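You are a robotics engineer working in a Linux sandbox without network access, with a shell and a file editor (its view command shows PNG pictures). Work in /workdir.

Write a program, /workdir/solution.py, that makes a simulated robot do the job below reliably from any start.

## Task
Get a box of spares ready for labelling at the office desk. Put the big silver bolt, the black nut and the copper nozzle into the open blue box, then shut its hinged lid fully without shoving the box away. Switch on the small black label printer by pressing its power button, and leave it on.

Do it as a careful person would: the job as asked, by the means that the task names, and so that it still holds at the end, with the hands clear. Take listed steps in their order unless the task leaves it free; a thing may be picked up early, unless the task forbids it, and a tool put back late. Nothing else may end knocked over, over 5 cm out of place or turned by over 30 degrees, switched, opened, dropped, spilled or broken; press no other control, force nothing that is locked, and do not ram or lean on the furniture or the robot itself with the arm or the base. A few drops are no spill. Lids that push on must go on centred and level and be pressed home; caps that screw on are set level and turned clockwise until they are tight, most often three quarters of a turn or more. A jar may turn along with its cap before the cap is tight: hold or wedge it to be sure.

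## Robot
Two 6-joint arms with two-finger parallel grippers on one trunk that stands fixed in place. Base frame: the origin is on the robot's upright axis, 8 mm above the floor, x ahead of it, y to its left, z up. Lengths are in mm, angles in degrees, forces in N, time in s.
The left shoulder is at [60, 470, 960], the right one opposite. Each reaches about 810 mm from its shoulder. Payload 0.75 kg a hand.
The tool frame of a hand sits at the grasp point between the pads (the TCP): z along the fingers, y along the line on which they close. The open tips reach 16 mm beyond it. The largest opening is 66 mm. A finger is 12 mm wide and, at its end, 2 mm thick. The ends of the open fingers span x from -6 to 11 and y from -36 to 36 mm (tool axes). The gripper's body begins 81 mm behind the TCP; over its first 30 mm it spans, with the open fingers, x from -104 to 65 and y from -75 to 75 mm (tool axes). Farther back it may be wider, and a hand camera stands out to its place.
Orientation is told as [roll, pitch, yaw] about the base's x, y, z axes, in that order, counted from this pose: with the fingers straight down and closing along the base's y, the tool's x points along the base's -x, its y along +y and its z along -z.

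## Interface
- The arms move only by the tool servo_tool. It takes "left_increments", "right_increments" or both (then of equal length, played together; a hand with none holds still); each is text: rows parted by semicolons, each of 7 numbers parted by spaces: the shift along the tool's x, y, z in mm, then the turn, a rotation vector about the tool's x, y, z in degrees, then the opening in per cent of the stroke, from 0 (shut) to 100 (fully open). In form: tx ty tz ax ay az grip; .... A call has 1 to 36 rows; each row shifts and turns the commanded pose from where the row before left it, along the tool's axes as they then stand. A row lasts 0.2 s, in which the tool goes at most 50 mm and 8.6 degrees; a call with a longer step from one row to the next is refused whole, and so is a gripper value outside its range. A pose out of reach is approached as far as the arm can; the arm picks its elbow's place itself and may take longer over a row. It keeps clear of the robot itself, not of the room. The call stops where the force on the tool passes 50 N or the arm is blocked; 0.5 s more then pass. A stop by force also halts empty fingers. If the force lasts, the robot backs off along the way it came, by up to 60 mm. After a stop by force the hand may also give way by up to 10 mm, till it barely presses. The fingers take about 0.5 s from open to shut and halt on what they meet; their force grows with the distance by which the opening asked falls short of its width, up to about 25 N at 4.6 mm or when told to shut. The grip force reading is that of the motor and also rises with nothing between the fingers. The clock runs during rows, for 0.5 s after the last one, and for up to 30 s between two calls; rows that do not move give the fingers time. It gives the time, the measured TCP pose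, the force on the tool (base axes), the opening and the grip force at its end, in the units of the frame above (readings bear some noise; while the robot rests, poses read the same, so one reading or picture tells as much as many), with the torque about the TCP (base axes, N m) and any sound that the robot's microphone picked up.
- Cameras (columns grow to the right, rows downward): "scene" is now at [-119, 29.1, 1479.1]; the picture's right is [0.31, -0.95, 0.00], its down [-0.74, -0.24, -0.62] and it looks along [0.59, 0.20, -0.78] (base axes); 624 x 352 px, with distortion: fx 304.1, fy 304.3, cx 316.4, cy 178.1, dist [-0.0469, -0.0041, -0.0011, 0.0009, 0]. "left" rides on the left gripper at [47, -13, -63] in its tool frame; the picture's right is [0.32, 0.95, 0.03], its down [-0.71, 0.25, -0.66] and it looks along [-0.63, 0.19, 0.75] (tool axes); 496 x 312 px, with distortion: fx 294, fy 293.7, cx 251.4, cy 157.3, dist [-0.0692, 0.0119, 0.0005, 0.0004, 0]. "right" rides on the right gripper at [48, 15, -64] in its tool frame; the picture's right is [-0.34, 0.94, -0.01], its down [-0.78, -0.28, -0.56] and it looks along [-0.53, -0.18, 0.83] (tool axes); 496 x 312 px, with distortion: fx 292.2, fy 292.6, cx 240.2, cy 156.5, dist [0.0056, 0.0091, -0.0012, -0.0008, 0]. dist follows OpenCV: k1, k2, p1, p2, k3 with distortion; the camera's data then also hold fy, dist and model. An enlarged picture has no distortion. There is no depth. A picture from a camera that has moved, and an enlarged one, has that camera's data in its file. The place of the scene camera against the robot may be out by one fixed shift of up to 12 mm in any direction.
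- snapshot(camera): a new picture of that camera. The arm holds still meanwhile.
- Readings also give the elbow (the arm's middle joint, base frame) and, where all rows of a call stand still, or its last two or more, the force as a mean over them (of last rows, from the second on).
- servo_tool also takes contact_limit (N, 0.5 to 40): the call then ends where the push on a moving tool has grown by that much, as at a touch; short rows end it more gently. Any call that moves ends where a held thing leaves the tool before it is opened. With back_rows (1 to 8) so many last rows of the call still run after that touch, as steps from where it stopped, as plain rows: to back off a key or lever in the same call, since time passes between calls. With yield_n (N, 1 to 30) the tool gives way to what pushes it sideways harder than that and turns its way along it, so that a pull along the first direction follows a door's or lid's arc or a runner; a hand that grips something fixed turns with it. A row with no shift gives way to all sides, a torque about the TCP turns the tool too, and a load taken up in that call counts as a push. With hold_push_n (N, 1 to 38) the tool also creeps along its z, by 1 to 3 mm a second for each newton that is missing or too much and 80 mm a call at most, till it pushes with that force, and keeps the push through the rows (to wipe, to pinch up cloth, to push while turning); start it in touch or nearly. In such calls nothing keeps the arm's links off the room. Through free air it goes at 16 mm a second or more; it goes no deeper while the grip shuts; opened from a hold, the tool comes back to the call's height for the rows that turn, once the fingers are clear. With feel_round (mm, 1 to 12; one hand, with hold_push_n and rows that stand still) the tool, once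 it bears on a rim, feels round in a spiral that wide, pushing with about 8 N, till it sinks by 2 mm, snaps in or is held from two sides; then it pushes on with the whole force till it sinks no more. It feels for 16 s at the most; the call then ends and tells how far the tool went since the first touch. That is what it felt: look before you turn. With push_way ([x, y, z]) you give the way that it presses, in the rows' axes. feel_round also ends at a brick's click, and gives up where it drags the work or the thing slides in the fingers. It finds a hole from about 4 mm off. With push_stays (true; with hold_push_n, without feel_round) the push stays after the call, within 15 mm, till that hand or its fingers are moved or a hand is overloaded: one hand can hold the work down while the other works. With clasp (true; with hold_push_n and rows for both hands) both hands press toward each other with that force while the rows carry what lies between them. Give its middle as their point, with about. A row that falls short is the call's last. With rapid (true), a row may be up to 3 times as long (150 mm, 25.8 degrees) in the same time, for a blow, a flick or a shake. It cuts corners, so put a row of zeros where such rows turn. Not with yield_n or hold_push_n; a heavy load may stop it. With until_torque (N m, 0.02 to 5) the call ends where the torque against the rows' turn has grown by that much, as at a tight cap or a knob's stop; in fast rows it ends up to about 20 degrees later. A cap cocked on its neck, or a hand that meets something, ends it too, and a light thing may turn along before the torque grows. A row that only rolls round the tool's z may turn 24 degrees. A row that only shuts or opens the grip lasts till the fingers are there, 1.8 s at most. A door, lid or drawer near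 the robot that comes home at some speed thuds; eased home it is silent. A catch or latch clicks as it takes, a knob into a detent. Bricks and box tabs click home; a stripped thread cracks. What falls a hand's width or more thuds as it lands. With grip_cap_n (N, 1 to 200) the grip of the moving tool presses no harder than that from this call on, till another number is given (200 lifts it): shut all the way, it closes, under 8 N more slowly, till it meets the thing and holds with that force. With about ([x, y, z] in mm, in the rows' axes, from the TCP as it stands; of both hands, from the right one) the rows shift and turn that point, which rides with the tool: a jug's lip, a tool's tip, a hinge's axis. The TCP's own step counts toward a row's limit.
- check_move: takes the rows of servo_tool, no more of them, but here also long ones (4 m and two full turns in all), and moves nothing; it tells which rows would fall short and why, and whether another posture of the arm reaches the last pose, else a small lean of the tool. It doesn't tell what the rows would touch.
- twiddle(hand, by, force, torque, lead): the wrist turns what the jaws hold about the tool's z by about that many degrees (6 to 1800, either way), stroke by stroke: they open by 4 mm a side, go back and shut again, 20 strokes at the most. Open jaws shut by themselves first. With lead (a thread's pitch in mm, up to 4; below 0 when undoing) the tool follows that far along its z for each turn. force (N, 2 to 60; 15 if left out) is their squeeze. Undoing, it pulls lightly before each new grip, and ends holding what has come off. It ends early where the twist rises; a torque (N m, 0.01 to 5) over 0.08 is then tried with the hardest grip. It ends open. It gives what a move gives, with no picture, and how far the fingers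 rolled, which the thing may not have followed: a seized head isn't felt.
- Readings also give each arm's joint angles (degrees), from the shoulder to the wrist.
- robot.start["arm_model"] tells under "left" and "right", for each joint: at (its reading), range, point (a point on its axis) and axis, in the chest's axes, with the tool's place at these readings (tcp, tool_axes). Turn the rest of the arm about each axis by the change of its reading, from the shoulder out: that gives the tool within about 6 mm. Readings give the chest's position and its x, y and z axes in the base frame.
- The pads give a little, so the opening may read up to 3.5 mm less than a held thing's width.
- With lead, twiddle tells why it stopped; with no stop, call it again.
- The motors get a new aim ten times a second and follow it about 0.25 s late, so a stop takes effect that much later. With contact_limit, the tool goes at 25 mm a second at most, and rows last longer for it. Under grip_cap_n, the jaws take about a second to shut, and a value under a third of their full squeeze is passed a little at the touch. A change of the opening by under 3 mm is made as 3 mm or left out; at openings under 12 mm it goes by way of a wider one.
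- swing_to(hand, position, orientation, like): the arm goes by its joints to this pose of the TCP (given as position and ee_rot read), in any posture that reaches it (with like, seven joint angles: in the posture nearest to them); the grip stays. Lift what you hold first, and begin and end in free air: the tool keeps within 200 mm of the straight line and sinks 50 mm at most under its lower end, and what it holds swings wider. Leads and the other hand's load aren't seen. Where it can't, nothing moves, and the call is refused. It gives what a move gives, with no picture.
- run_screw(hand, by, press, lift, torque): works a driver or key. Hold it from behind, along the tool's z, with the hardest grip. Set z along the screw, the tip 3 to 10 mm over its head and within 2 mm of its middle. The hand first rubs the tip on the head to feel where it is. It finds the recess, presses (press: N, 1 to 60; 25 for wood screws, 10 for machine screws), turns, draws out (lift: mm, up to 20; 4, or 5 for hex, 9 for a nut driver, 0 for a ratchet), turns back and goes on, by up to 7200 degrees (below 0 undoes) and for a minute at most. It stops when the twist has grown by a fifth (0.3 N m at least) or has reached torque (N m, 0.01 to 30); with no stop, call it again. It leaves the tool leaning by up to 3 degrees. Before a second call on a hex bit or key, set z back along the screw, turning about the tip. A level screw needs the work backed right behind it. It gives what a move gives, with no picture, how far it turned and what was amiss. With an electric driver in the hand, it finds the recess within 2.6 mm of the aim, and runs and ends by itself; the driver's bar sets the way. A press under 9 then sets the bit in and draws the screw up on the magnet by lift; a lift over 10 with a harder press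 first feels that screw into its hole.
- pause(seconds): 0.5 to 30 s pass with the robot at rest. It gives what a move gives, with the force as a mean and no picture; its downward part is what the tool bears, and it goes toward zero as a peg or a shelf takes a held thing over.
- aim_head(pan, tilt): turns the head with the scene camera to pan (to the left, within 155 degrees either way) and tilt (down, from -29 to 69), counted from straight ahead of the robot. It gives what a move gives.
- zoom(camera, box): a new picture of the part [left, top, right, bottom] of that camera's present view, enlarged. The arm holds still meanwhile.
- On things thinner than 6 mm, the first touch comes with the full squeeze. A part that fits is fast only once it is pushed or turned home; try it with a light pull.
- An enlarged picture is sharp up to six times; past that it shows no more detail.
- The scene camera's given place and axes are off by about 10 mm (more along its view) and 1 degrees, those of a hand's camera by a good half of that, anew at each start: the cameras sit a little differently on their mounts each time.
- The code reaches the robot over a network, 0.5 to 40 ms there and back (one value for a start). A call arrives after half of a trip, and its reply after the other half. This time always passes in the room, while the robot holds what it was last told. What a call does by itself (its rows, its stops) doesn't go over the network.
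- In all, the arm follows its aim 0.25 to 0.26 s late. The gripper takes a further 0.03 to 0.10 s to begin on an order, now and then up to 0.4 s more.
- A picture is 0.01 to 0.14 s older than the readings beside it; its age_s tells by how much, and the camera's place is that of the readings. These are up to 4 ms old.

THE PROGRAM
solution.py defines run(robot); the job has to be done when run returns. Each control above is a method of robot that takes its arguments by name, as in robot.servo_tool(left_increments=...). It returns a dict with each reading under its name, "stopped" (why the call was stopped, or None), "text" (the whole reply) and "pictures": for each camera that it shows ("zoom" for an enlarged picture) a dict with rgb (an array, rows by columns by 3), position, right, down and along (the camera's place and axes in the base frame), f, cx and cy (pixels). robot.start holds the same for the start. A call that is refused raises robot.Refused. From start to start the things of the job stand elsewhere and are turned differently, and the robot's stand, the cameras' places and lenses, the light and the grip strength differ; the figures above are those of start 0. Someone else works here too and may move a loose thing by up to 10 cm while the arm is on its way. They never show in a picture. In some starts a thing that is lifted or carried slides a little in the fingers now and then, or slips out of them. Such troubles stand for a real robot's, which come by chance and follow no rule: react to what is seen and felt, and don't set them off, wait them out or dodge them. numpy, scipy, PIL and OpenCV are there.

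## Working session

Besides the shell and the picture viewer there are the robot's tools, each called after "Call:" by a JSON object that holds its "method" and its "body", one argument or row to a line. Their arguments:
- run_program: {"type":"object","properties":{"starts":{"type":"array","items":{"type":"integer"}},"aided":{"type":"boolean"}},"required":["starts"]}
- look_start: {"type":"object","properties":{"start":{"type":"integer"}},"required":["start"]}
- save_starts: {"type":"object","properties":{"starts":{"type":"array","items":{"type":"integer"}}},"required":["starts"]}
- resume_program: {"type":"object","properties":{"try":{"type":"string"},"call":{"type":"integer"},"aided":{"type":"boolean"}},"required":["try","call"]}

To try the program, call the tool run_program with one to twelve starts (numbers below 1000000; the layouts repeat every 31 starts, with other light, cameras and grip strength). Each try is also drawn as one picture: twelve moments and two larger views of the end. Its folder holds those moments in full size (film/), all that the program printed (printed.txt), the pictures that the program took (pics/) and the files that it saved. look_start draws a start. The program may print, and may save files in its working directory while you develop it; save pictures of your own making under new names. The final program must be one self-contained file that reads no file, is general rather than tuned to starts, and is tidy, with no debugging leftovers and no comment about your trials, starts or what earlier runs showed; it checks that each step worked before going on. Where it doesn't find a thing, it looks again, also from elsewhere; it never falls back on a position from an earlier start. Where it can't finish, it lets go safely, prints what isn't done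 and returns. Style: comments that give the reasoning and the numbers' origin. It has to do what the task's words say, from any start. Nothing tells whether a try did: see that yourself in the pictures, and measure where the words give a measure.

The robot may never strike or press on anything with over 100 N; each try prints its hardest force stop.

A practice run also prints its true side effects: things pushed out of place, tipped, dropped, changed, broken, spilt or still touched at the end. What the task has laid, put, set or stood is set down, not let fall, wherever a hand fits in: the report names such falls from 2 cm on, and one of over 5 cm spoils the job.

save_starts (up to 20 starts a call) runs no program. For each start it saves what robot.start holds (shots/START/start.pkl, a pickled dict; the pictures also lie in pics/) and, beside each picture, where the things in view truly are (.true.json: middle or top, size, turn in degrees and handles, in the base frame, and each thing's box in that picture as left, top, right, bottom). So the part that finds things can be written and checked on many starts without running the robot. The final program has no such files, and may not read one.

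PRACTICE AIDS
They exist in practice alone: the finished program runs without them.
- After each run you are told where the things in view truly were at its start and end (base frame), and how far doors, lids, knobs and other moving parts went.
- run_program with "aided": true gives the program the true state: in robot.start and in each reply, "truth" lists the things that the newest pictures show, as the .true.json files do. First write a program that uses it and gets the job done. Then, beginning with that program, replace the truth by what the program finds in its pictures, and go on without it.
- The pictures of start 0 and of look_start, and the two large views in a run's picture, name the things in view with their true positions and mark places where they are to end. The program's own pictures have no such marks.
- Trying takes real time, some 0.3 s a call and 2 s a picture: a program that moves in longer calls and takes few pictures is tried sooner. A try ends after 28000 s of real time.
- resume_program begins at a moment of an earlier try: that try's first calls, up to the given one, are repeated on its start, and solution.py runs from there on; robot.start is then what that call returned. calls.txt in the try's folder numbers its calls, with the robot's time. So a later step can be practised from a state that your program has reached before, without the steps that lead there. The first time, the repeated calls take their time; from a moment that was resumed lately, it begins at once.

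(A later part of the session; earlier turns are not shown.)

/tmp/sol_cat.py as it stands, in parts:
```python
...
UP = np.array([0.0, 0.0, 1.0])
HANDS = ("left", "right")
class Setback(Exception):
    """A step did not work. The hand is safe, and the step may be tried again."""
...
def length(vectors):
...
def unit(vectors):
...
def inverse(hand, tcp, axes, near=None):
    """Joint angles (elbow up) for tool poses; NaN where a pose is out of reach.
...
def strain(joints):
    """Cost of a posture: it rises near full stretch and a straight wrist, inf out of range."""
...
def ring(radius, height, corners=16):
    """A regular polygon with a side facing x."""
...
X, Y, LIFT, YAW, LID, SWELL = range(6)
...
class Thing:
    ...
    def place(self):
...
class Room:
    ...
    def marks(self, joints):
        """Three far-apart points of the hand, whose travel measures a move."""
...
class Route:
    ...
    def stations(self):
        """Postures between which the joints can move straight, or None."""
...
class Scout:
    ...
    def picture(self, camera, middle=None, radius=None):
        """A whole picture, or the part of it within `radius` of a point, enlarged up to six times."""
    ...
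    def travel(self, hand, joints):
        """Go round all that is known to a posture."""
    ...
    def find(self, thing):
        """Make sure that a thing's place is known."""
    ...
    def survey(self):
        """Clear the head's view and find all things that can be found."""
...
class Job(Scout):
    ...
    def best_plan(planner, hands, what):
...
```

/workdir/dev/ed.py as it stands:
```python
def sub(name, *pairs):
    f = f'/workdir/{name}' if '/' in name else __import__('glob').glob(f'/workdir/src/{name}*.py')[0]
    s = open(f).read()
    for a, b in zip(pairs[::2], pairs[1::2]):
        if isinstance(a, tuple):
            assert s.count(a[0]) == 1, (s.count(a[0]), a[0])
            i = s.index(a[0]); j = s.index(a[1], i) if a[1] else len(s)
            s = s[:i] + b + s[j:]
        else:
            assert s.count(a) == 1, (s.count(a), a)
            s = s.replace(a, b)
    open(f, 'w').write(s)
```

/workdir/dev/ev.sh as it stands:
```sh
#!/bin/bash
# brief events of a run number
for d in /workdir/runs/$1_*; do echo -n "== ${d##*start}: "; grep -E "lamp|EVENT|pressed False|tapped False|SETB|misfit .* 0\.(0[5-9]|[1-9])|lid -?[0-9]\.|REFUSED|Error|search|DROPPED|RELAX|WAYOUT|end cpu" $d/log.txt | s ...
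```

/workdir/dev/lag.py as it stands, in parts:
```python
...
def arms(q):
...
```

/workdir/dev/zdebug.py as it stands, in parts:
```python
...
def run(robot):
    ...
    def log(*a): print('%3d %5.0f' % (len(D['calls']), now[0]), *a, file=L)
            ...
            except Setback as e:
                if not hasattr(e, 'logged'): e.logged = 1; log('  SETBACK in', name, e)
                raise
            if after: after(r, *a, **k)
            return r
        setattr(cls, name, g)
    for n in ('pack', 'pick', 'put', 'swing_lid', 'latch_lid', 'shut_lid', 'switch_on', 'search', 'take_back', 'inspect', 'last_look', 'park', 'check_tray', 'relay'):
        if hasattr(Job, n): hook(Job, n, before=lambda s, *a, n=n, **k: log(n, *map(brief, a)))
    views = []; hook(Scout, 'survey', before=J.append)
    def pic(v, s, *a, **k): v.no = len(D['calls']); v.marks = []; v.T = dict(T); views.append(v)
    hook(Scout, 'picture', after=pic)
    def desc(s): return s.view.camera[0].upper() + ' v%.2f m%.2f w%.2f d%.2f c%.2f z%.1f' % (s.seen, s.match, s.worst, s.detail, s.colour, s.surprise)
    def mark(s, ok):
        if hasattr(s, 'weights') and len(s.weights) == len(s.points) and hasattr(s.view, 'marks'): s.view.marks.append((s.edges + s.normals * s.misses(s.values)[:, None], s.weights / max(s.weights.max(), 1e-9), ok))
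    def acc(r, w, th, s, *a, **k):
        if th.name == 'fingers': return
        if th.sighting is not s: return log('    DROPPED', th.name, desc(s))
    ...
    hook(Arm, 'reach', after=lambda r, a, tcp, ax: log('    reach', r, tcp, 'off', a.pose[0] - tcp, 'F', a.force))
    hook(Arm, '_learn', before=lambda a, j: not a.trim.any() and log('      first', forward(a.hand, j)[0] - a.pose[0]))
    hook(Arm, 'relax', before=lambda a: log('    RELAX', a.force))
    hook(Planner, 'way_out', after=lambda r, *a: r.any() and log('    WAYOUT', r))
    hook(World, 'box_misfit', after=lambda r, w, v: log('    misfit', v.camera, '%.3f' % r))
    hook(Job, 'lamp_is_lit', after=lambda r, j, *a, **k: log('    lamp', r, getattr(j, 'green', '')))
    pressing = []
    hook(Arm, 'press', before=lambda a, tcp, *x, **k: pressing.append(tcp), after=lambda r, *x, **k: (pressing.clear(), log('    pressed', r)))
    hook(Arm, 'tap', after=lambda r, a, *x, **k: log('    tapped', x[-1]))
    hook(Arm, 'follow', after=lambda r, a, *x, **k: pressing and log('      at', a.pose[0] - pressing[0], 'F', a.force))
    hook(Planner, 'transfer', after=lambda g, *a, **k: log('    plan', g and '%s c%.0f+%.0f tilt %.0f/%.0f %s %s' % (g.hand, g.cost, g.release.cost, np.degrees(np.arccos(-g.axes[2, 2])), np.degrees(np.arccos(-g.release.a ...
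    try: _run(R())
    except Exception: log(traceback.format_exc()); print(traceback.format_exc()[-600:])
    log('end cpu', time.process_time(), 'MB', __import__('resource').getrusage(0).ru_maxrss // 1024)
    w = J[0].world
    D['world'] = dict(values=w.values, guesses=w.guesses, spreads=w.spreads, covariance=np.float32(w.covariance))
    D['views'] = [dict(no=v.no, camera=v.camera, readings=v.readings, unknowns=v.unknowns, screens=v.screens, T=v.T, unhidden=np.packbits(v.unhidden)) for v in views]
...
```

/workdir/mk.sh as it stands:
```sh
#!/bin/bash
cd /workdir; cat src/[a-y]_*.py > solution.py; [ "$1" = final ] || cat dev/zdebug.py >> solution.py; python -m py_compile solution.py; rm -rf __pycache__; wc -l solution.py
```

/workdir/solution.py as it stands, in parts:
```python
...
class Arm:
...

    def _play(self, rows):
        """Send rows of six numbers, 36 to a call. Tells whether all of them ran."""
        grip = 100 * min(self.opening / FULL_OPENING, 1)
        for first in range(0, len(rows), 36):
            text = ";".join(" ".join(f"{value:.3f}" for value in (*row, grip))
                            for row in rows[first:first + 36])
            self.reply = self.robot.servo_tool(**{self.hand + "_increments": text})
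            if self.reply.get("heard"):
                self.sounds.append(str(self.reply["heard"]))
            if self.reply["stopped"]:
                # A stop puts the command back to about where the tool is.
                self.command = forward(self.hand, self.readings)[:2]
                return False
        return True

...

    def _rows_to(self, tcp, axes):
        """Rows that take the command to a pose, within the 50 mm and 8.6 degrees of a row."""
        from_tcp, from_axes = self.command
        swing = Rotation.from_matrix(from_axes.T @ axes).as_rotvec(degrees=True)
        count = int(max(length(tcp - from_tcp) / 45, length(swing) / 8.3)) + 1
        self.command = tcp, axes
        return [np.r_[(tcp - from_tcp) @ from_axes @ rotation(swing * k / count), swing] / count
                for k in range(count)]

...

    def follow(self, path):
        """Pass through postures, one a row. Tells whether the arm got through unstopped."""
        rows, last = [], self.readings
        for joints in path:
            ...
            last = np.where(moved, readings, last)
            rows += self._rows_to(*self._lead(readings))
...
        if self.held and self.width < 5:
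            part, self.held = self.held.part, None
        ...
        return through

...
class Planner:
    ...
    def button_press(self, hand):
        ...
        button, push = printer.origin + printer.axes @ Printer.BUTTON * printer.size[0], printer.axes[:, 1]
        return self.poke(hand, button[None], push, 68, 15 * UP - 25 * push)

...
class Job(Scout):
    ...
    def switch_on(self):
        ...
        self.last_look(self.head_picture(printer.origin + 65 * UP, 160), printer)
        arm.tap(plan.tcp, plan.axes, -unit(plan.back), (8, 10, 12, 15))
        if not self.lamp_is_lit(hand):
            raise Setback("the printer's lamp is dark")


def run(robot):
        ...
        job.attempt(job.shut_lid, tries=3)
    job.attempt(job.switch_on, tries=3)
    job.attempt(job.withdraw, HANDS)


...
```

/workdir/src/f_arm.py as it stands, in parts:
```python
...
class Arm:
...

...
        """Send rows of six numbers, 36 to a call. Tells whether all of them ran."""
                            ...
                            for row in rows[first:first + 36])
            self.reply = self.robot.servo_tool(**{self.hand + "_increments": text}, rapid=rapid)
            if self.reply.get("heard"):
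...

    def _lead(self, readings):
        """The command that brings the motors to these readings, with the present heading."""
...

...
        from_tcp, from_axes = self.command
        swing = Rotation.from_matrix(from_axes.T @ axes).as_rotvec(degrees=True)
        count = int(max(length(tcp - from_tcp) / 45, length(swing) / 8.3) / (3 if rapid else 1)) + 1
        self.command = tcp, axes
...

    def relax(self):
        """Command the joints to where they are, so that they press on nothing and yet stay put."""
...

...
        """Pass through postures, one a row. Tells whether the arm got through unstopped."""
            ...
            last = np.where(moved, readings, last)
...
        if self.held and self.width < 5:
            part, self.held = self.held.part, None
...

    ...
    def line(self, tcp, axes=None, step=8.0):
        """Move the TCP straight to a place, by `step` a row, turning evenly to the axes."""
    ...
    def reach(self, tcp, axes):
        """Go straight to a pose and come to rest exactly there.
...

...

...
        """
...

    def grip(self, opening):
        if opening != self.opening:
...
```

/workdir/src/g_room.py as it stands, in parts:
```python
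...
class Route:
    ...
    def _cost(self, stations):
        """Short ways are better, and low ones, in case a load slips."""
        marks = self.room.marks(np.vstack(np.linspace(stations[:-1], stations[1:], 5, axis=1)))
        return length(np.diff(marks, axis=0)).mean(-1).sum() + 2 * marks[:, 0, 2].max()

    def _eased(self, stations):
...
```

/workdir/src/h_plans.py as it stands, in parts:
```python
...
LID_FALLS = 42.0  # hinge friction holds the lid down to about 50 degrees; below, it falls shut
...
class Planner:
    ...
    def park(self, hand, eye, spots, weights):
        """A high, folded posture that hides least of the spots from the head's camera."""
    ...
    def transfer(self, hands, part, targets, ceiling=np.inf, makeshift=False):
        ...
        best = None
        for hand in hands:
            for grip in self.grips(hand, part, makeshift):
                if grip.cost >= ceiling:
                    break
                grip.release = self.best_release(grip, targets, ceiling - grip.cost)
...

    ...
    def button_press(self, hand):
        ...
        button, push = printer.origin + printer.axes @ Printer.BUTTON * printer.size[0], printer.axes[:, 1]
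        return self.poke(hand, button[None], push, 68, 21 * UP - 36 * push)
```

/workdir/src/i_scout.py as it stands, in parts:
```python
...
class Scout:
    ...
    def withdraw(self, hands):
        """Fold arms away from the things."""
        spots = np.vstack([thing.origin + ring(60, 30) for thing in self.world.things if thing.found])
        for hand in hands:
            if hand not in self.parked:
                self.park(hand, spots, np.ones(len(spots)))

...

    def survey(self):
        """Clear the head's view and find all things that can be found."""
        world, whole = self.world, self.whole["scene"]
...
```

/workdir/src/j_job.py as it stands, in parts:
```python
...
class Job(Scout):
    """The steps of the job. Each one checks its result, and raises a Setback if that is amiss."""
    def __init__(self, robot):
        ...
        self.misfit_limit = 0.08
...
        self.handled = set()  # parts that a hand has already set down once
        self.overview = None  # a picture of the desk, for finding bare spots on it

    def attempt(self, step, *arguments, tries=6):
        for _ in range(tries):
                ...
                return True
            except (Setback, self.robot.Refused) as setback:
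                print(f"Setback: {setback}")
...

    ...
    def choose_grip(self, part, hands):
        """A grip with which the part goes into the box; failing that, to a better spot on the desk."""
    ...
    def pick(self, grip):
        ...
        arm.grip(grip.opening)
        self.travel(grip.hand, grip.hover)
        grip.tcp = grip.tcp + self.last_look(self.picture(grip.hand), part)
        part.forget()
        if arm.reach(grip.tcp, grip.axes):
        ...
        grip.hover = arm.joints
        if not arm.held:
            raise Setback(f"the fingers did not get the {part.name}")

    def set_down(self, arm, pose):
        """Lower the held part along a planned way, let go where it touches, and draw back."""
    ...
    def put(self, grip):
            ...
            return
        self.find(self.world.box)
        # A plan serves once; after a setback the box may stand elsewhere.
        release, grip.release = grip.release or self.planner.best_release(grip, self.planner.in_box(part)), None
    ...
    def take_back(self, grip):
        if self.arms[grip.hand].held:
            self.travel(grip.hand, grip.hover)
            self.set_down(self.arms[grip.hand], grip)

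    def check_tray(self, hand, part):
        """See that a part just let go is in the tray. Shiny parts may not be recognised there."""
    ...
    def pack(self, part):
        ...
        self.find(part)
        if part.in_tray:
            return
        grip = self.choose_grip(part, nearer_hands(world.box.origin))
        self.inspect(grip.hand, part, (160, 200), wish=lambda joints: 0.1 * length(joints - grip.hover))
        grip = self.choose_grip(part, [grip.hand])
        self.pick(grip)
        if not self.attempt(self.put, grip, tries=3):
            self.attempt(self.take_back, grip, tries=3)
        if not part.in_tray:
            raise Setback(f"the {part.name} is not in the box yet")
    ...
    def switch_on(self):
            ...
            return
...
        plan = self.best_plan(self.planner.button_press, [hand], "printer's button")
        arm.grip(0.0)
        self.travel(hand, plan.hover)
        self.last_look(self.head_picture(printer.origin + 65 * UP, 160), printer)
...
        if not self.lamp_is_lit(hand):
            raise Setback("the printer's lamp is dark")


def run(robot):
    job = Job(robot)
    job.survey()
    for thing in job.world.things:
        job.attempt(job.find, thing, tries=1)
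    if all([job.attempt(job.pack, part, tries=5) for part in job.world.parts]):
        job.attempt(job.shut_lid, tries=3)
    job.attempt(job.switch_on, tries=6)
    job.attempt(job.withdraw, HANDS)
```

```bash
cd /workdir/dev && python - <<'E'
from ed import sub
sub('f_','''    def _play(self, rows):''','''    def _play(self, rows, rapid=False):''',
'''text})''','''text}, rapid=rapid)''',
'''    def _rows_to(self, tcp, axes):
        """Rows that take the command to a pose, within the 50 mm and 8.6 degrees of a row."""''',
'''    def _rows_to(self, tcp, axes, rapid=False):
        """Rows that take the command to a pose: 50 mm and 8.6 degrees each, or thrice that."""''',
'''length(swing) / 8.3)) + 1''','''length(swing) / 8.3) / (3 if rapid else 1)) + 1''',
'''def follow(self, path):''','''def follow(self, path, rapid=False):''',
'''            rows += self._rows_to(*self._lead(readings))
        through = self._play(rows)
''','''            rows += self._rows_to(*self._lead(readings), rapid)
        through = self._play(rows, rapid)
''',
('''    def tap(self''','''    def grip('''),'''    def tap(self, tcp, axes, way, depth):
        """Strike along `way`, aiming `depth` beyond the touch, and come back.

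        The arm closes in on its aim in about 0.12 s, so each mm of depth gives 8 mm a second at
        the touch. At such speed a light thing's own inertia holds it against the finger.
        """
        stroke = tcp + np.outer([depth, depth, depth, -30], way)  # it dwells till the arm is there
        path = inverse(self.hand, stroke, axes, near=self.joints)
        if not np.isnan(path).any() and self.reach(stroke[-1], axes):
            self.follow(path, rapid=True)
        self.line(tcp - 40 * way, axes)

''')
sub('h_','''15 * UP - 25 * push)''','''21 * UP - 36 * push)''')
sub('j_','''        arm.tap(plan.tcp, plan.axes, -unit(plan.back), (8, 10, 12, 15))
''','''        arm.tap(plan.tcp, plan.axes, -unit(plan.back), self.tap_depths.pop(0))
''','''            return
        plan = self.best_plan(self.planner.button_press, [hand]''','''            return
        if not self.tap_depths:
            raise Setback("more taps would shove the printer away")
        plan = self.best_plan(self.planner.button_press, [hand]''',
'''        self.handled = set() ''','''        # Each tap is harder than the last and slides the printer by half its depth: 36 mm in all.
        self.tap_depths = [12, 16, 20, 24]
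        self.handled = set() ''','job.switch_on, tries=3','job.switch_on, tries=6')
sub('dev/zdebug.py',"""after=lambda r, *x, **k: log('    tapped', r))""","""after=lambda r, a, *x, **k: log('    tapped', x[-1]))""")
E
python st.py 13 42 50 left | cut -c1-170;  awk '$1>=36 && $1<=52' ../runs/023_start13/log.txt | cut -c1-150 | grep -v first
```

```text
42 servo 78.8 7 [  7.  12. -88.  -3.   2.   0.] q [  52.7   50.9   53.3    1.1   74.9 -128.7] p [398.5, 18.7, 829.4] F [0.3, -1.2, -12.9] w 19.5 
43 swing 79.6 1 [0. 0. 0. 0. 0. 0.] q [  52.7   50.9   53.3    1.1   74.7 -128.7] p [399.0, 18.1, 829.2] F [9.0, -12.7, -1.2] w 19.5 
44 servo 84.6 28 [ 223.  261.  -30.  -17.   14. -181.] q [ 40.8  60.   33.8  -2.1  64.6 -44.3] p [565.8, 42.1, 853.0] F [-25.4, 22.0, -2.9] w 19.5 
45 swing 85.5 1 [0. 0. 0. 0. 0. 0.] q [ 40.8  60.   33.9  -2.3  64.7 -44.3] p [565.5, 42.7, 852.1] F [-16.5, 14.8, -4.6] w 19.5 
46 servo 89.0 14 [ 73. 149. -25.   4.   5. -86.] q [22.8 55.2 44.   8.9 66.5 20.3] p [626.2, 201.4, 842.7] F [32.9, -13.9, -7.9] w 19.5 
47 servo 89.7 1 [-2. -2. -4.  0. -1.  0.] q [22.8 55.  44.1  8.9 66.5 20.3] p [626.5, 201.5, 844.8] F [12.0, -4.3, -10.0] w 19.5 
48 servo 90.4 1 [-1. -2. -2.  0. -0.  0.] q [22.8 54.3 44.7  9.1 65.7 20.2] p [627.5, 200.3, 849.1] F [34.3, -14.2, -5.6] w 19.5 
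 38    73 last_look  bolt
 38    73     + bolt  L v0.70 m0.87 w0.82 d0.86 c0.19 z0.3 [411  23 759 181]  s0.980 tied err [-0.   2.2  3.6]
 40    76     reach True [399.2  23.1 779.8] off [ 0.  -0.2 -0.1] F [ 2.5 -5.1  4.6]
 41    77     grip left 19.5
 42    79 put bolt
 44    85    EVENT servo_tool stopped in row 17 (left hand): the force on the tool passed its limit at 50 N (the readings are from after the stop); th
 44    85   SETBACK in put the left arm was stopped: stopped in row 17 (left hand): the force on the tool passed its limit at 50 N (the readings are f
 44    85 put bolt
 50    90     misfit left 0.000
 50    90     misfit scene 0.000
 52    93     reach True [628.2 201.8 793.1] off [-0.1 -0.  -0.8] F [-25.   11.1   1.2]
 52    93    TRUTH hex bolt [621.0, 196.0, 783.0] -> [621.0, 194.0, 775.0] yaw -178.0 tilt 0 
```

```bash
cd /workdir/dev && grep -c tap_depths ../src/j_job.py; python - <<'E'
from ed import sub
sub('g_','''        """Short ways are better, and low ones, in case a load slips."""''','''        """Short and easy ways are better, and low ones, in case a load slips."""''',
'''        return length(np.diff(marks, axis=0)).mean(-1).sum() + 2 * marks[:, 0, 2].max()
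''','''        return (length(np.diff(marks, axis=0)).mean(-1).sum() + 2 * marks[:, 0, 2].max()
                + 8 * np.minimum(strain(stations[1:-1]), 30).sum())
''')
sub('j_','''            except (Setback, self.robot.Refused) as setback:''','''            except (Setback, self.robot.Refused, np.linalg.LinAlgError) as setback:''',
'''    def check_tray(self''','''    def let_go(self, grip):
        """As a last resort, lower a held part where it is until it rests, and open the hand."""
        arm = self.arms[grip.hand]
        tcp, axes = arm.pose
        for drop in np.arange(10, tcp[2] - grip.tcp[2] + 10, 10):
            if not arm.line(tcp - drop * UP, axes) or arm.rests:
                break
        arm.relax()
        arm.grip(grip.opening)
        arm.line(tcp, axes)

    def check_tray(self''',
'''        if part.in_tray:
            return
        grip = self.choose_grip(part, nearer''','''        if part.in_tray:
            return
        if world.box.place[LID] < LID_FALLS:
            raise Setback("the lid has fallen shut")
        grip = self.choose_grip(part, nearer''',
'''        if not self.attempt(self.put, grip, tries=3):
            self.attempt(self.take_back, grip, tries=3)
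''','''        for way_to_part_with_it in (self.put, self.take_back, self.let_go):
            for _ in range(3):
                if self.arms[grip.hand].held:
                    self.attempt(way_to_part_with_it, grip, tries=1)
''',
'''        if not arm.held:
            return
        self.find(self.world.box)
''','''        self.find(self.world.box)
''',
'''        if self.arms[grip.hand].held:
            self.travel(grip.hand, grip.hover)
            self.set_down(self.arms[grip.hand], grip)
''','''        self.travel(grip.hand, grip.hover)
        self.set_down(self.arms[grip.hand], grip)
''',
('def run(robot):',None),'''def run(robot):
    job = Job(robot)
    undone = job.work()
    for hand in HANDS:
        if not job.attempt(job.withdraw, [hand], tries=3):
            undone.append(f"the {hand} arm is not folded away")
    print("Not done: " + "; ".join(undone) + "." if undone else "The job is done.")
''',
'''            raise Setback("the printer's lamp is dark")
''','''            raise Setback("the printer's lamp is dark")

    def work(self):
        """Take the steps in their order, as far as they succeed. Gives what is left undone."""
        world, later = self.world, ["the lid is not shut", "the printer is not switched on"]
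        self.attempt(self.clear_the_view, tries=3)
        for thing in world.things:
            self.attempt(self.find, thing, tries=1)
        outside = world.parts
        for tries in (5, 3):  # a part may be easier to get at once the others are gone
            outside = [part for part in outside if not self.attempt(self.pack, part, tries=tries)]
        if outside:
            return [f"the {part.name} is not in the box" for part in outside] + later
        if not self.attempt(self.shut_lid, tries=5):
            return later
        return [] if self.attempt(self.switch_on, tries=7) else later[1:]
''','''tries=6):''','''tries):''')
sub('i_','''    def survey(self):
        """Clear the head's view and find all things that can be found."""''','''    def clear_the_view(self):
        """Fold the arms out of the head camera's picture."""''',
'''        spots = np.vstack([thing.origin + ring(60, 30) for thing in self.world.things if thing.found])
        for hand in hands:
            if hand not in self.parked:
                self.park(hand, spots, np.ones(len(spots)))''','''        for hand in hands:
            if hand not in self.parked and self.world.sites:
                spots = np.vstack([site + ring(60, 30) for site in self.world.sites])
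                self.park(hand, spots, np.ones(len(spots)))''')
sub('dev/zdebug.py',"'survey'","'clear_the_view'")
E
sed -i 's/tapped False/tapped (16|2)/' ev.sh; bash ../mk.sh
```

```text
3
2228 solution.py
```

Call:
{"method": "run_program", "body": {
  "starts": [15,16,17,18,19,20,21,22,23,25],
  "aided": true
}}

```text
start 15: the program ran to its end; ended at 278 s after 208 calls; force stops 0; side effects: none; picture: runs/026_start15/film.png
truly, at the start (base frame, mm): hex bolt middle [264.0, 730.0, 775.0], turned 130.0 degrees; lunch box middle [170.0, 950.0, 780.0], turned 173.0 degrees; hex nut middle [154.0, 776.0, 767.0], turned 36.0 degrees; gas nozzle middle [344.0, 886.0, 789.0], turned 74.0 degrees; lunch box lid middle [157.0, 842.0, 866.0], turned to 105.0 degrees (shut 0.0, open 105.0)
truly, at the end (base frame, mm): hex bolt middle [166.0, 931.0, 779.0], turned -163.0 degrees; lunch box middle [170.0, 950.0, 780.0], turned 173.0 degrees; lunch box lid middle [170.0, 952.0, 824.0], turned to -0.0 degrees (shut 0.0, open 105.0); label printer power button middle [463.0, 767.0, 842.0], slid to -0.0 (shut 0.0, open 2.0)
truly, parts that move: lunch box lid turns from 0 (shut) to 105 (open) degrees: 105 at the start, -0 to 105 on the way, -0 at the end; label printer power button slides from 0 (shut) to 2 (open) mm: -0 at the start, -0 to -0 on the way, -0 at the end
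Setback: the nut has been moved
The job is done.

start 16: the program ran to its end; ended at 315 s after 219 calls; force stops 0; side effects: none; picture: runs/026_start16/film.png
truly, at the start (base frame, mm): hex bolt middle [369.0, 2.0, 765.0], turned -67.0 degrees; lunch box middle [498.0, 174.0, 770.0], turned 153.0 degrees; hex nut middle [282.0, 235.0, 758.0], turned -85.0 degrees; gas nozzle middle [436.0, -11.0, 781.0], turned 45.0 degrees; lunch box lid middle [450.0, 81.0, 853.0], turned to 105.0 degrees (shut 0.0, open 105.0); label printer power button middle [584.0, -70.0, 833.0], slid to -0.0 (shut 0.0, open 2.0); label printer middle [676.0, -54.0, 815.0], turned -102.0 degrees; stack of paper middle [470.0, 574.0, 762.0], turned -135.0 degrees; delivery note middle [175.0, 380.0, 751.0], its own corners [[47.0, 376.0, 750.0], [135.0, 258.0, 750.0], [303.0, 384.0, 750.0], [215.0, 502.0, 750.0]], 100% lying open
truly, at the end (base frame, mm): lunch box middle [498.0, 174.0, 770.0], turned 153.0 degrees; lunch box lid middle [499.0, 177.0, 813.0], turned to -0.0 degrees (shut 0.0, open 105.0); label printer power button middle [588.0, -70.0, 833.0], slid to -0.0 (shut 0.0, open 2.0)
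truly, parts that move: lunch box lid turns from 0 (shut) to 105 (open) degrees: 105 at the start, -0 to 105 on the way, -0 at the end; label printer power button slides from 0 (shut) to 2 (open) mm: -0 at the start, -0 to -0 on the way, -0 at the end
The job is done.

start 17: the program ran to its end; ended at 248 s after 182 calls; force stops 0; side effects: none; picture: runs/026_start17/film.png
truly, at the start (base frame, mm): hex bolt middle [579.0, -370.0, 774.0], turned -87.0 degrees; lunch box middle [638.0, -609.0, 782.0], turned 106.0 degrees; hex nut middle [682.0, -344.0, 767.0], turned -39.0 degrees; gas nozzle middle [440.0, -574.0, 790.0], turned -95.0 degrees; lunch box lid middle [525.0, -640.0, 874.0], turned to 105.0 degrees (shut 0.0, open 105.0)
truly, at the end (base frame, mm): lunch box middle [638.0, -609.0, 782.0], turned 106.0 degrees; lunch box lid middle [641.0, -608.0, 829.0], turned to -0.0 degrees (shut 0.0, open 105.0); label printer power button middle [240.0, -726.0, 842.0], slid to -0.0 (shut 0.0, open 2.0); label printer middle [313.0, -785.0, 824.0], turned -151.0 degrees
truly, parts that move: lunch box lid turns from 0 (shut) to 105 (open) degrees: 105 at the start, -0 to 105 on the way, -0 at the end; label printer power button slides from 0 (shut) to 2 (open) mm: -0 at the start, -0 to -0 on the way, -0 at the end
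The job is done.

start 18: the program ran to its end; ended at 341 s after 259 calls; force stops 0; side effects: none; picture: runs/026_start18/film.png
truly, at the start (base frame, mm): hex bolt middle [389.0, 120.0, 772.0], turned -41.0 degrees; lunch box middle [471.0, 282.0, 780.0], turned 70.0 degrees; hex nut middle [260.0, 262.0, 765.0], turned 163.0 degrees; gas nozzle middle [536.0, 176.0, 789.0], turned 171.0 degrees; lunch box lid middle [362.0, 322.0, 871.0], turned to 105.0 degrees (shut 0.0, open 105.0); delivery note middle [192.0, 417.0, 758.0], its own corners [[65.0, 398.0, 758.0], [167.0, 291.0, 758.0], [319.0, 435.0, 758.0], [218.0, 543.0, 758.0]], 100% lying open
truly, at the end (base frame, mm): lunch box middle [471.0, 282.0, 780.0], turned 70.0 degrees; gas nozzle middle [490.0, 232.0, 794.0], turned 175.0 degrees; lunch box lid middle [474.0, 281.0, 827.0], turned to -0.0 degrees (shut 0.0, open 105.0); label printer power button middle [606.0, -69.0, 841.0], slid to -0.0 (shut 0.0, open 2.0)
truly, parts that move: lunch box lid turns from 0 (shut) to 105 (open) degrees: 105 at the start, -0 to 105 on the way, -0 at the end; label printer power button slides from 0 (shut) to 2 (open) mm: -0 at the start, -0 to -0 on the way, -0 at the end
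Setback: the nozzle has slipped out
The job is done.

start 19: the program ran to its end; ended at 265 s after 214 calls; force stops 1, the hardest at 50 N; side effects: none; picture: runs/026_start19/film.png
truly, at the start (base frame, mm): hex bolt middle [463.0, 533.0, 774.0], turned 158.0 degrees; lunch box middle [589.0, 685.0, 780.0], turned -108.0 degrees; hex nut middle [438.0, 752.0, 766.0], turned 49.0 degrees; gas nozzle middle [566.0, 440.0, 787.0], turned -136.0 degrees; lunch box lid middle [697.0, 651.0, 869.0], turned to 105.0 degrees (shut 0.0, open 105.0); label printer power button middle [666.0, 450.0, 841.0], slid to -0.0 (shut 0.0, open 2.0)
truly, at the end (base frame, mm): hex bolt middle [623.0, 674.0, 778.0], turned -104.0 degrees; lunch box middle [592.0, 686.0, 780.0], turned -108.0 degrees; hex nut middle [547.0, 658.0, 770.0], turned 103.0 degrees; gas nozzle middle [587.0, 729.0, 791.0], turned -58.0 degrees; lunch box lid middle [589.0, 686.0, 826.0], turned to -0.0 degrees (shut 0.0, open 105.0); label printer power button middle [671.0, 447.0, 841.0], slid to -0.0 (shut 0.0, open 2.0)
truly, parts that move: lunch box lid turns from 0 (shut) to 105 (open) degrees: 105 at the start, -0 to 105 on the way, -0 at the end; label printer power button slides from 0 (shut) to 2 (open) mm: -0 at the start, -0 to -0 on the way, -0 at the end
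The job is done.

start 20: the program ran to its end; ended at 307 s after 220 calls; force stops 0; side effects: none; picture: runs/026_start20/film.png
truly, at the start (base frame, mm): hex bolt middle [459.0, 96.0, 768.0], turned -118.0 degrees; lunch box middle [610.0, 158.0, 774.0], turned -36.0 degrees; hex nut middle [365.0, 151.0, 761.0], turned 140.0 degrees; gas nozzle middle [555.0, 15.0, 784.0], turned 56.0 degrees; lunch box lid middle [672.0, 243.0, 857.0], turned to 105.0 degrees (shut 0.0, open 105.0); label printer power button middle [678.0, -152.0, 836.0], slid to -0.0 (shut 0.0, open 2.0); delivery note middle [301.0, 308.0, 754.0], its own corners [[172.0, 311.0, 753.0], [255.0, 188.0, 753.0], [429.0, 305.0, 753.0], [347.0, 428.0, 753.0]], 100% lying open; stack of paper middle [515.0, 503.0, 765.0], turned -138.0 degrees
truly, at the end (base frame, mm): hex bolt middle [613.0, 159.0, 772.0], turned -86.0 degrees; lunch box middle [610.0, 158.0, 774.0], turned -36.0 degrees; hex nut middle [562.0, 156.0, 765.0], turned 160.0 degrees; lunch box lid middle [609.0, 156.0, 816.0], turned to -0.0 degrees (shut 0.0, open 105.0); label printer power button middle [683.0, -157.0, 836.0], slid to -0.0 (shut 0.0, open 2.0)
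truly, parts that move: lunch box lid turns from 0 (shut) to 105 (open) degrees: 105 at the start, -0 to 105 on the way, -0 at the end; label printer power button slides from 0 (shut) to 2 (open) mm: -0 at the start, -0 to -0 on the way, -0 at the end
The job is done.

start 21: the program ran to its end; ended at 270 s after 189 calls; force stops 0; side effects: none; picture: runs/026_start21/film.png
truly, at the start (base frame, mm): hex bolt middle [305.0, 168.0, 756.0], turned -13.0 degrees; lunch box middle [492.0, 257.0, 763.0], turned -141.0 degrees; hex nut middle [267.0, 285.0, 749.0], turned -68.0 degrees; gas nozzle middle [467.0, 70.0, 771.0], turned -175.0 degrees; lunch box lid middle [560.0, 174.0, 847.0], turned to 105.0 degrees (shut 0.0, open 105.0); label printer power button middle [650.0, -170.0, 825.0], slid to -0.0 (shut 0.0, open 2.0); delivery note middle [197.0, 429.0, 743.0], its own corners [[69.0, 424.0, 742.0], [159.0, 307.0, 742.0], [326.0, 434.0, 742.0], [236.0, 552.0, 742.0]], 100% lying open
truly, at the end (base frame, mm): hex bolt middle [515.0, 228.0, 760.0], turned 24.0 degrees; lunch box middle [495.0, 256.0, 763.0], turned -141.0 degrees; hex nut middle [445.0, 256.0, 753.0], turned 53.0 degrees; gas nozzle middle [544.0, 294.0, 775.0], turned 170.0 degrees; lunch box lid middle [493.0, 258.0, 806.0], turned to -0.0 degrees (shut 0.0, open 105.0); label printer power button middle [657.0, -166.0, 825.0], slid to -0.0 (shut 0.0, open 2.0)
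truly, parts that move: lunch box lid turns from 0 (shut) to 105 (open) degrees: 105 at the start, -0 to 105 on the way, -0 at the end; label printer power button slides from 0 (shut) to 2 (open) mm: -0 at the start, -0 to -0 on the way, -0 at the end
The job is done.

start 22: the program ran to its end; ended at 283 s after 204 calls; force stops 0; side effects: none; picture: runs/026_start22/film.png
truly, at the start (base frame, mm): hex bolt middle [355.0, 634.0, 776.0], turned 159.0 degrees; lunch box middle [528.0, 716.0, 781.0], turned 50.0 degrees; hex nut middle [267.0, 739.0, 768.0], turned 74.0 degrees; gas nozzle middle [438.0, 548.0, 791.0], turned 43.0 degrees; lunch box lid middle [443.0, 788.0, 869.0], turned to 105.0 degrees (shut 0.0, open 105.0); label printer power button middle [641.0, 475.0, 842.0], slid to -0.0 (shut 0.0, open 2.0)
truly, at the end (base frame, mm): hex bolt middle [516.0, 726.0, 780.0], turned 77.0 degrees; lunch box middle [529.0, 717.0, 781.0], turned 50.0 degrees; hex nut middle [578.0, 729.0, 772.0], turned 75.0 degrees; gas nozzle middle [561.0, 774.0, 775.0], turned 54.0 degrees; lunch box lid middle [531.0, 716.0, 826.0], turned to -0.0 degrees (shut 0.0, open 105.0); label printer power button middle [648.0, 476.0, 842.0], slid to -0.0 (shut 0.0, open 2.0)
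truly, parts that move: lunch box lid turns from 0 (shut) to 105 (open) degrees: 105 at the start, -0 to 105 on the way, -0 at the end; label printer power button slides from 0 (shut) to 2 (open) mm: -0 at the start, -0 to -0 on the way, -0 at the end
The job is done.

start 23: the program did not end by itself; ended at 129 s after 97 calls; force stops 0; side effects: none; picture: runs/026_start23/film.png
truly, at the start (base frame, mm): hex bolt middle [203.0, -606.0, 775.0], turned -95.0 degrees; lunch box middle [424.0, -756.0, 779.0], turned -141.0 degrees; hex nut middle [415.0, -528.0, 767.0], turned -126.0 degrees; gas nozzle middle [182.0, -731.0, 791.0], turned 16.0 degrees; lunch box lid middle [491.0, -840.0, 864.0], turned to 105.0 degrees (shut 0.0, open 105.0); delivery note middle [552.0, -425.0, 759.0], its own corners [[539.0, -297.0, 759.0], [427.0, -394.0, 759.0], [565.0, -552.0, 759.0], [677.0, -455.0, 759.0]], 100% lying open
truly, at the end (base frame, mm): hex bolt middle [203.0, -606.0, 775.0], turned -95.0 degrees; lunch box middle [424.0, -756.0, 779.0], turned -141.0 degrees; hex nut middle [415.0, -528.0, 767.0], turned -126.0 degrees; lunch box lid middle [491.0, -840.0, 864.0], turned to 105.0 degrees (shut 0.0, open 105.0); label printer power button middle [62.0, -886.0, 842.0], slid to -0.0 (shut 0.0, open 2.0); label printer middle [53.0, -980.0, 824.0], turned 153.0 degrees
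truly, parts that move: lunch box lid turns from 0 (shut) to 105 (open) degrees: 105 at the start, 105 to 105 on the way, 105 at the end; label printer power button slides from 0 (shut) to 2 (open) mm: -0 at the start, -0 to -0 on the way, -0 at the end

start 25: the program ran to its end; ended at 246 s after 168 calls; force stops 0; side effects: none; picture: runs/026_start25/film.png
truly, at the start (base frame, mm): hex bolt middle [489.0, 502.0, 773.0], turned -19.0 degrees; lunch box middle [541.0, 636.0, 780.0], turned -16.0 degrees; hex nut middle [403.0, 544.0, 767.0], turned 162.0 degrees; gas nozzle middle [630.0, 517.0, 791.0], turned 140.0 degrees; lunch box lid middle [571.0, 741.0, 866.0], turned to 105.0 degrees (shut 0.0, open 105.0); label printer power button middle [763.0, 344.0, 842.0], slid to -0.0 (shut 0.0, open 2.0)
truly, at the end (base frame, mm): hex bolt middle [538.0, 621.0, 777.0], turned -15.0 degrees; lunch box middle [541.0, 636.0, 780.0], turned -16.0 degrees; hex nut middle [552.0, 667.0, 771.0], turned 119.0 degrees; gas nozzle middle [604.0, 628.0, 773.0], turned 149.0 degrees; lunch box lid middle [540.0, 634.0, 824.0], turned to -0.0 degrees (shut 0.0, open 105.0); label printer power button middle [770.0, 343.0, 842.0], slid to -0.0 (shut 0.0, open 2.0); delivery note middle [305.0, 817.0, 759.0], its own corners [[177.0, 808.0, 759.0], [270.0, 693.0, 759.0], [433.0, 826.0, 759.0], [340.0, 940.0, 759.0]], 100% lying open
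truly, parts that move: lunch box lid turns from 0 (shut) to 105 (open) degrees: 105 at the start, -0 to 105 on the way, -0 at the end; label printer power button slides from 0 (shut) to 2 (open) mm: -0 at the start, -0 to -0 on the way, -0 at the end
The job is done.
```

```bash
cd /workdir/dev && bash ev.sh 026 | cut -c1-420; ls -la ../runs/026_start23 ../runs/022_start8 | grep -vE "^total|\.$"; cat ../runs/026_start23/printed.txt; tail -3 ../runs/026_start23/calls.txt | cut -c1-200; grep -v first ../runs/026_start23/log.txt | cut -c1-130 | awk '$1>=10' | grep -v " ? " | tail -42; tail -3 ../runs/026_start23/log.txt | cut -c1-200; tail -3 ../runs/022_start8/log.txt
```

```text
== 15: 16 search nut ;23 search nozzle ;87 ! last_look the nut has been moved;162 lid 3.2/3.2;177 click;185 lid 0.7/0.7;192 lamp False -0.01;201 click;206 lamp True 0.50;208 end cpu 48.455336135 MB 570;
== 16: 155 lid 3.0/3.0;171 click;177 lid -0.5/-0.5;187 lid -0.3/-0.4;201 lamp False -0.02;209 click;215 lamp True 0.44;219 end cpu 53.264355391 MB 463;
== 17: 134 lid 3.3/3.3;153 click;159 lid 0.4/0.4;168 lamp False -0.00;175 click;180 lamp True 0.32;182 end cpu 31.80509123 MB 453;
== 18: 58 RELAX [ 3.1 3. 21. ];125 stopped in row 6 (left hand): the held thing left the tool; the commanded pose is now the measured one None;125 ! follow the nozzle has slipped out;127 search nozzle ;154 WAYOUT [10. 15. 3.];190 lid 3.3/3.3;201 click;209 lid 0.7/0.7;238 lamp False 0.02;247 click;255 lamp True 0.46;259 end cpu 37.821827734 MB 530;
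== 19: 96 misfit left 0.069;166 lid 3.7/3.7;185 click;190 lid 0.9/0.9;195 lamp False -0.01;206 stopped in row 3 (left hand): the force on the tool passed its limit at 50 N (the readings are from after the stop);;212 lamp True 0.39;214 end cpu 25.598985187 MB 504;
== 20: 151 lid 3.0/3.0;161 click;167 lid 0.6/0.6;179 lid -0.8/0.5;201 lamp False -0.02;208 click;215 lamp True 0.55;220 end cpu 39.394513245 MB 464;
== 21: 125 lid 2.8/2.8;141 click;148 lid 0.6/0.6;171 lamp False 0.00;181 click;186 lamp True 0.20;189 end cpu 29.072287176 MB 449;
== 22: 19 search nut ;161 lid 2.6/2.6;178 click;185 lid 0.4/0.4;189 lamp False 0.01;197 click;202 lamp True 0.25;204 end cpu 53.527392213 MB 481;
== 23: 11 search printer ;23 search bolt ;85 search nozzle ;
== 25: 129 lid 3.2/3.2;140 click;145 lid 0.5/0.5;150 lamp False 0.01;161 click;166 lamp True 0.37;168 end cpu 45.936388233 MB 451;
../runs/022_start8:
-rw-r--r--  1 agent agent    2185 Jan  1  1970 calls.txt
drwxr-xr-x  2 agent agent    4096 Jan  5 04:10 film
-rw-r--r--  1 agent agent 1219714 Jan  1  1970 film.png
-rw-r--r--  1 agent agent    7290 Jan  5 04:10 log.txt
drwxr-xr-x  2 agent agent    4096 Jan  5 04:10 pics
-rw-r--r--  1 agent agent      42 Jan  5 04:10 printed.txt
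-rw-r--r--  1 agent agent  112576 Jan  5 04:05 solution.py

../runs/026_start23:
-rw-r--r--  1 agent agent    1649 Jan  1  1970 calls.txt
drwxr-xr-x  2 agent agent    4096 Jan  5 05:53 film
-rw-r--r--  1 agent agent 1081761 Jan  1  1970 film.png
-rw-r--r--  1 agent agent    9163 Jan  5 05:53 log.txt
drwxr-xr-x  2 agent agent    4096 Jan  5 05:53 pics
-rw-r--r--  1 agent agent       0 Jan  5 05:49 printed.txt
-rw-r--r--  1 agent agent  117769 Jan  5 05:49 solution.py
95 126.2 s zoom
96 127.8 s zoom
97 129.3 s zoom
 10    11     + box  S v0.93 m0.91 w0.88 d0.40 c0.85 z0.3 [ 436 -770  750  220] lid 104.7/104.7 s0.996 new err [ 11.9 -13.9  -9.5]
 11    11 search printer  
 11    11 park left  
 13    19 park right  
 20    20     + printer  S v0.75 m0.97 w0.94 d0.99 c0.72 z1.3 [  53 -977  770  153]  s1.001 new err [-0.4  3.  10.9]
 23    20 search bolt  
 23    20 park left  
 25    32 park right  
 51    57     + box  R v0.93 m0.95 w0.90 d0.40 c0.75 z1.0 [ 422 -755  760  220] lid 104.8/104.8 s0.963 tied err [-1.9  0.8  1.1]
 54    62     + box  R v0.87 m0.93 w0.88 d0.40 c0.83 z0.8 [ 421 -752  759  220] lid 105.1/105.0 s0.962 tied err [-2.8  3.6 -0.4]
 57    66     + box  R v0.91 m0.94 w0.87 d0.40 c0.86 z0.1 [ 421 -752  758  220] lid 105.0/105.0 s0.962 tied err [-2.7  3.6 -0.8]
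 82   103     + bolt  R v0.90 m0.79 w0.68 d0.69 c0.24 z0.7 [ 741 -588  758  299]  s0.957 new err [537.9  17.8  -1. ]
 84   103     + nut up S v1.00 m0.97 w0.94 d0.94 c0.89 z1.4 [ 411 -525  758   25]  s1.080 new err [-3.8  3.3 -0.6]
 85   103 search nozzle  
 85   103 park left  
 87   111 park right  
 94   117     ? nozzle S v0.00 m0.00 w0.00 d0.40 c-0.04 z0.0 [  43.8 -916.4    0. ] | S v0.00 m0.00 w0.00 d0.40 c-0.06 z0.0 [ -13.  -989.2  244. ] |
 95   117     ? nozzle S v0.85 m0.64 w0.37 d0.40 c-0.46 z2.5 [ 423.1 -983.1  413.4] | S v0.64 m0.73 w0.00 d0.40 c-0.29 z0.5 [ 441.1 -959.1  233.6] |
 96   117     ? nozzle S v0.40 m0.79 w0.22 d0.40 c-0.09 z1.3 [ 666.9 -731.1  -20.6] | S v0.82 m0.50 w0.41 d0.58 c-0.43 z0.5 [ 795.2 -667.9  141.6] |
113   177   SETBACK in pack the nozzle is not in the box yet
113   177 pack nozzle
113   177     plan left c8+68 tilt 40/37 lying [631. 618.   3.  34.   0.]
```

```bash
cd /workdir && ls && wc -l src/*.py dev/zdebug.py && cat mk.sh && ls runs | tail -20
```

```text
dev
mk.sh
pics
runs
shots
solution.py
src
start0
    26 src/a_head.py
   133 src/b_kin.py
   207 src/c_shapes.py
   344 src/d_vision.py
   309 src/e_world.py
   198 src/f_arm.py
   198 src/g_room.py
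   277 src/h_plans.py
   190 src/i_scout.py
   262 src/j_job.py
    84 dev/zdebug.py
  2228 total
#!/bin/bash
cd /workdir; cat src/[a-y]_*.py > solution.py; [ "$1" = final ] || cat dev/zdebug.py >> solution.py; python -m py_compile solution.py; rm -rf __pycache__; wc -l solution.py
022_start8
022_start9
023_start11
023_start12
023_start13
023_start4
023_start8
023_start9
024_start8
025_start8
026_start15
026_start16
026_start17
026_start18
026_start19
026_start20
026_start21
026_start22
026_start23
026_start25
```

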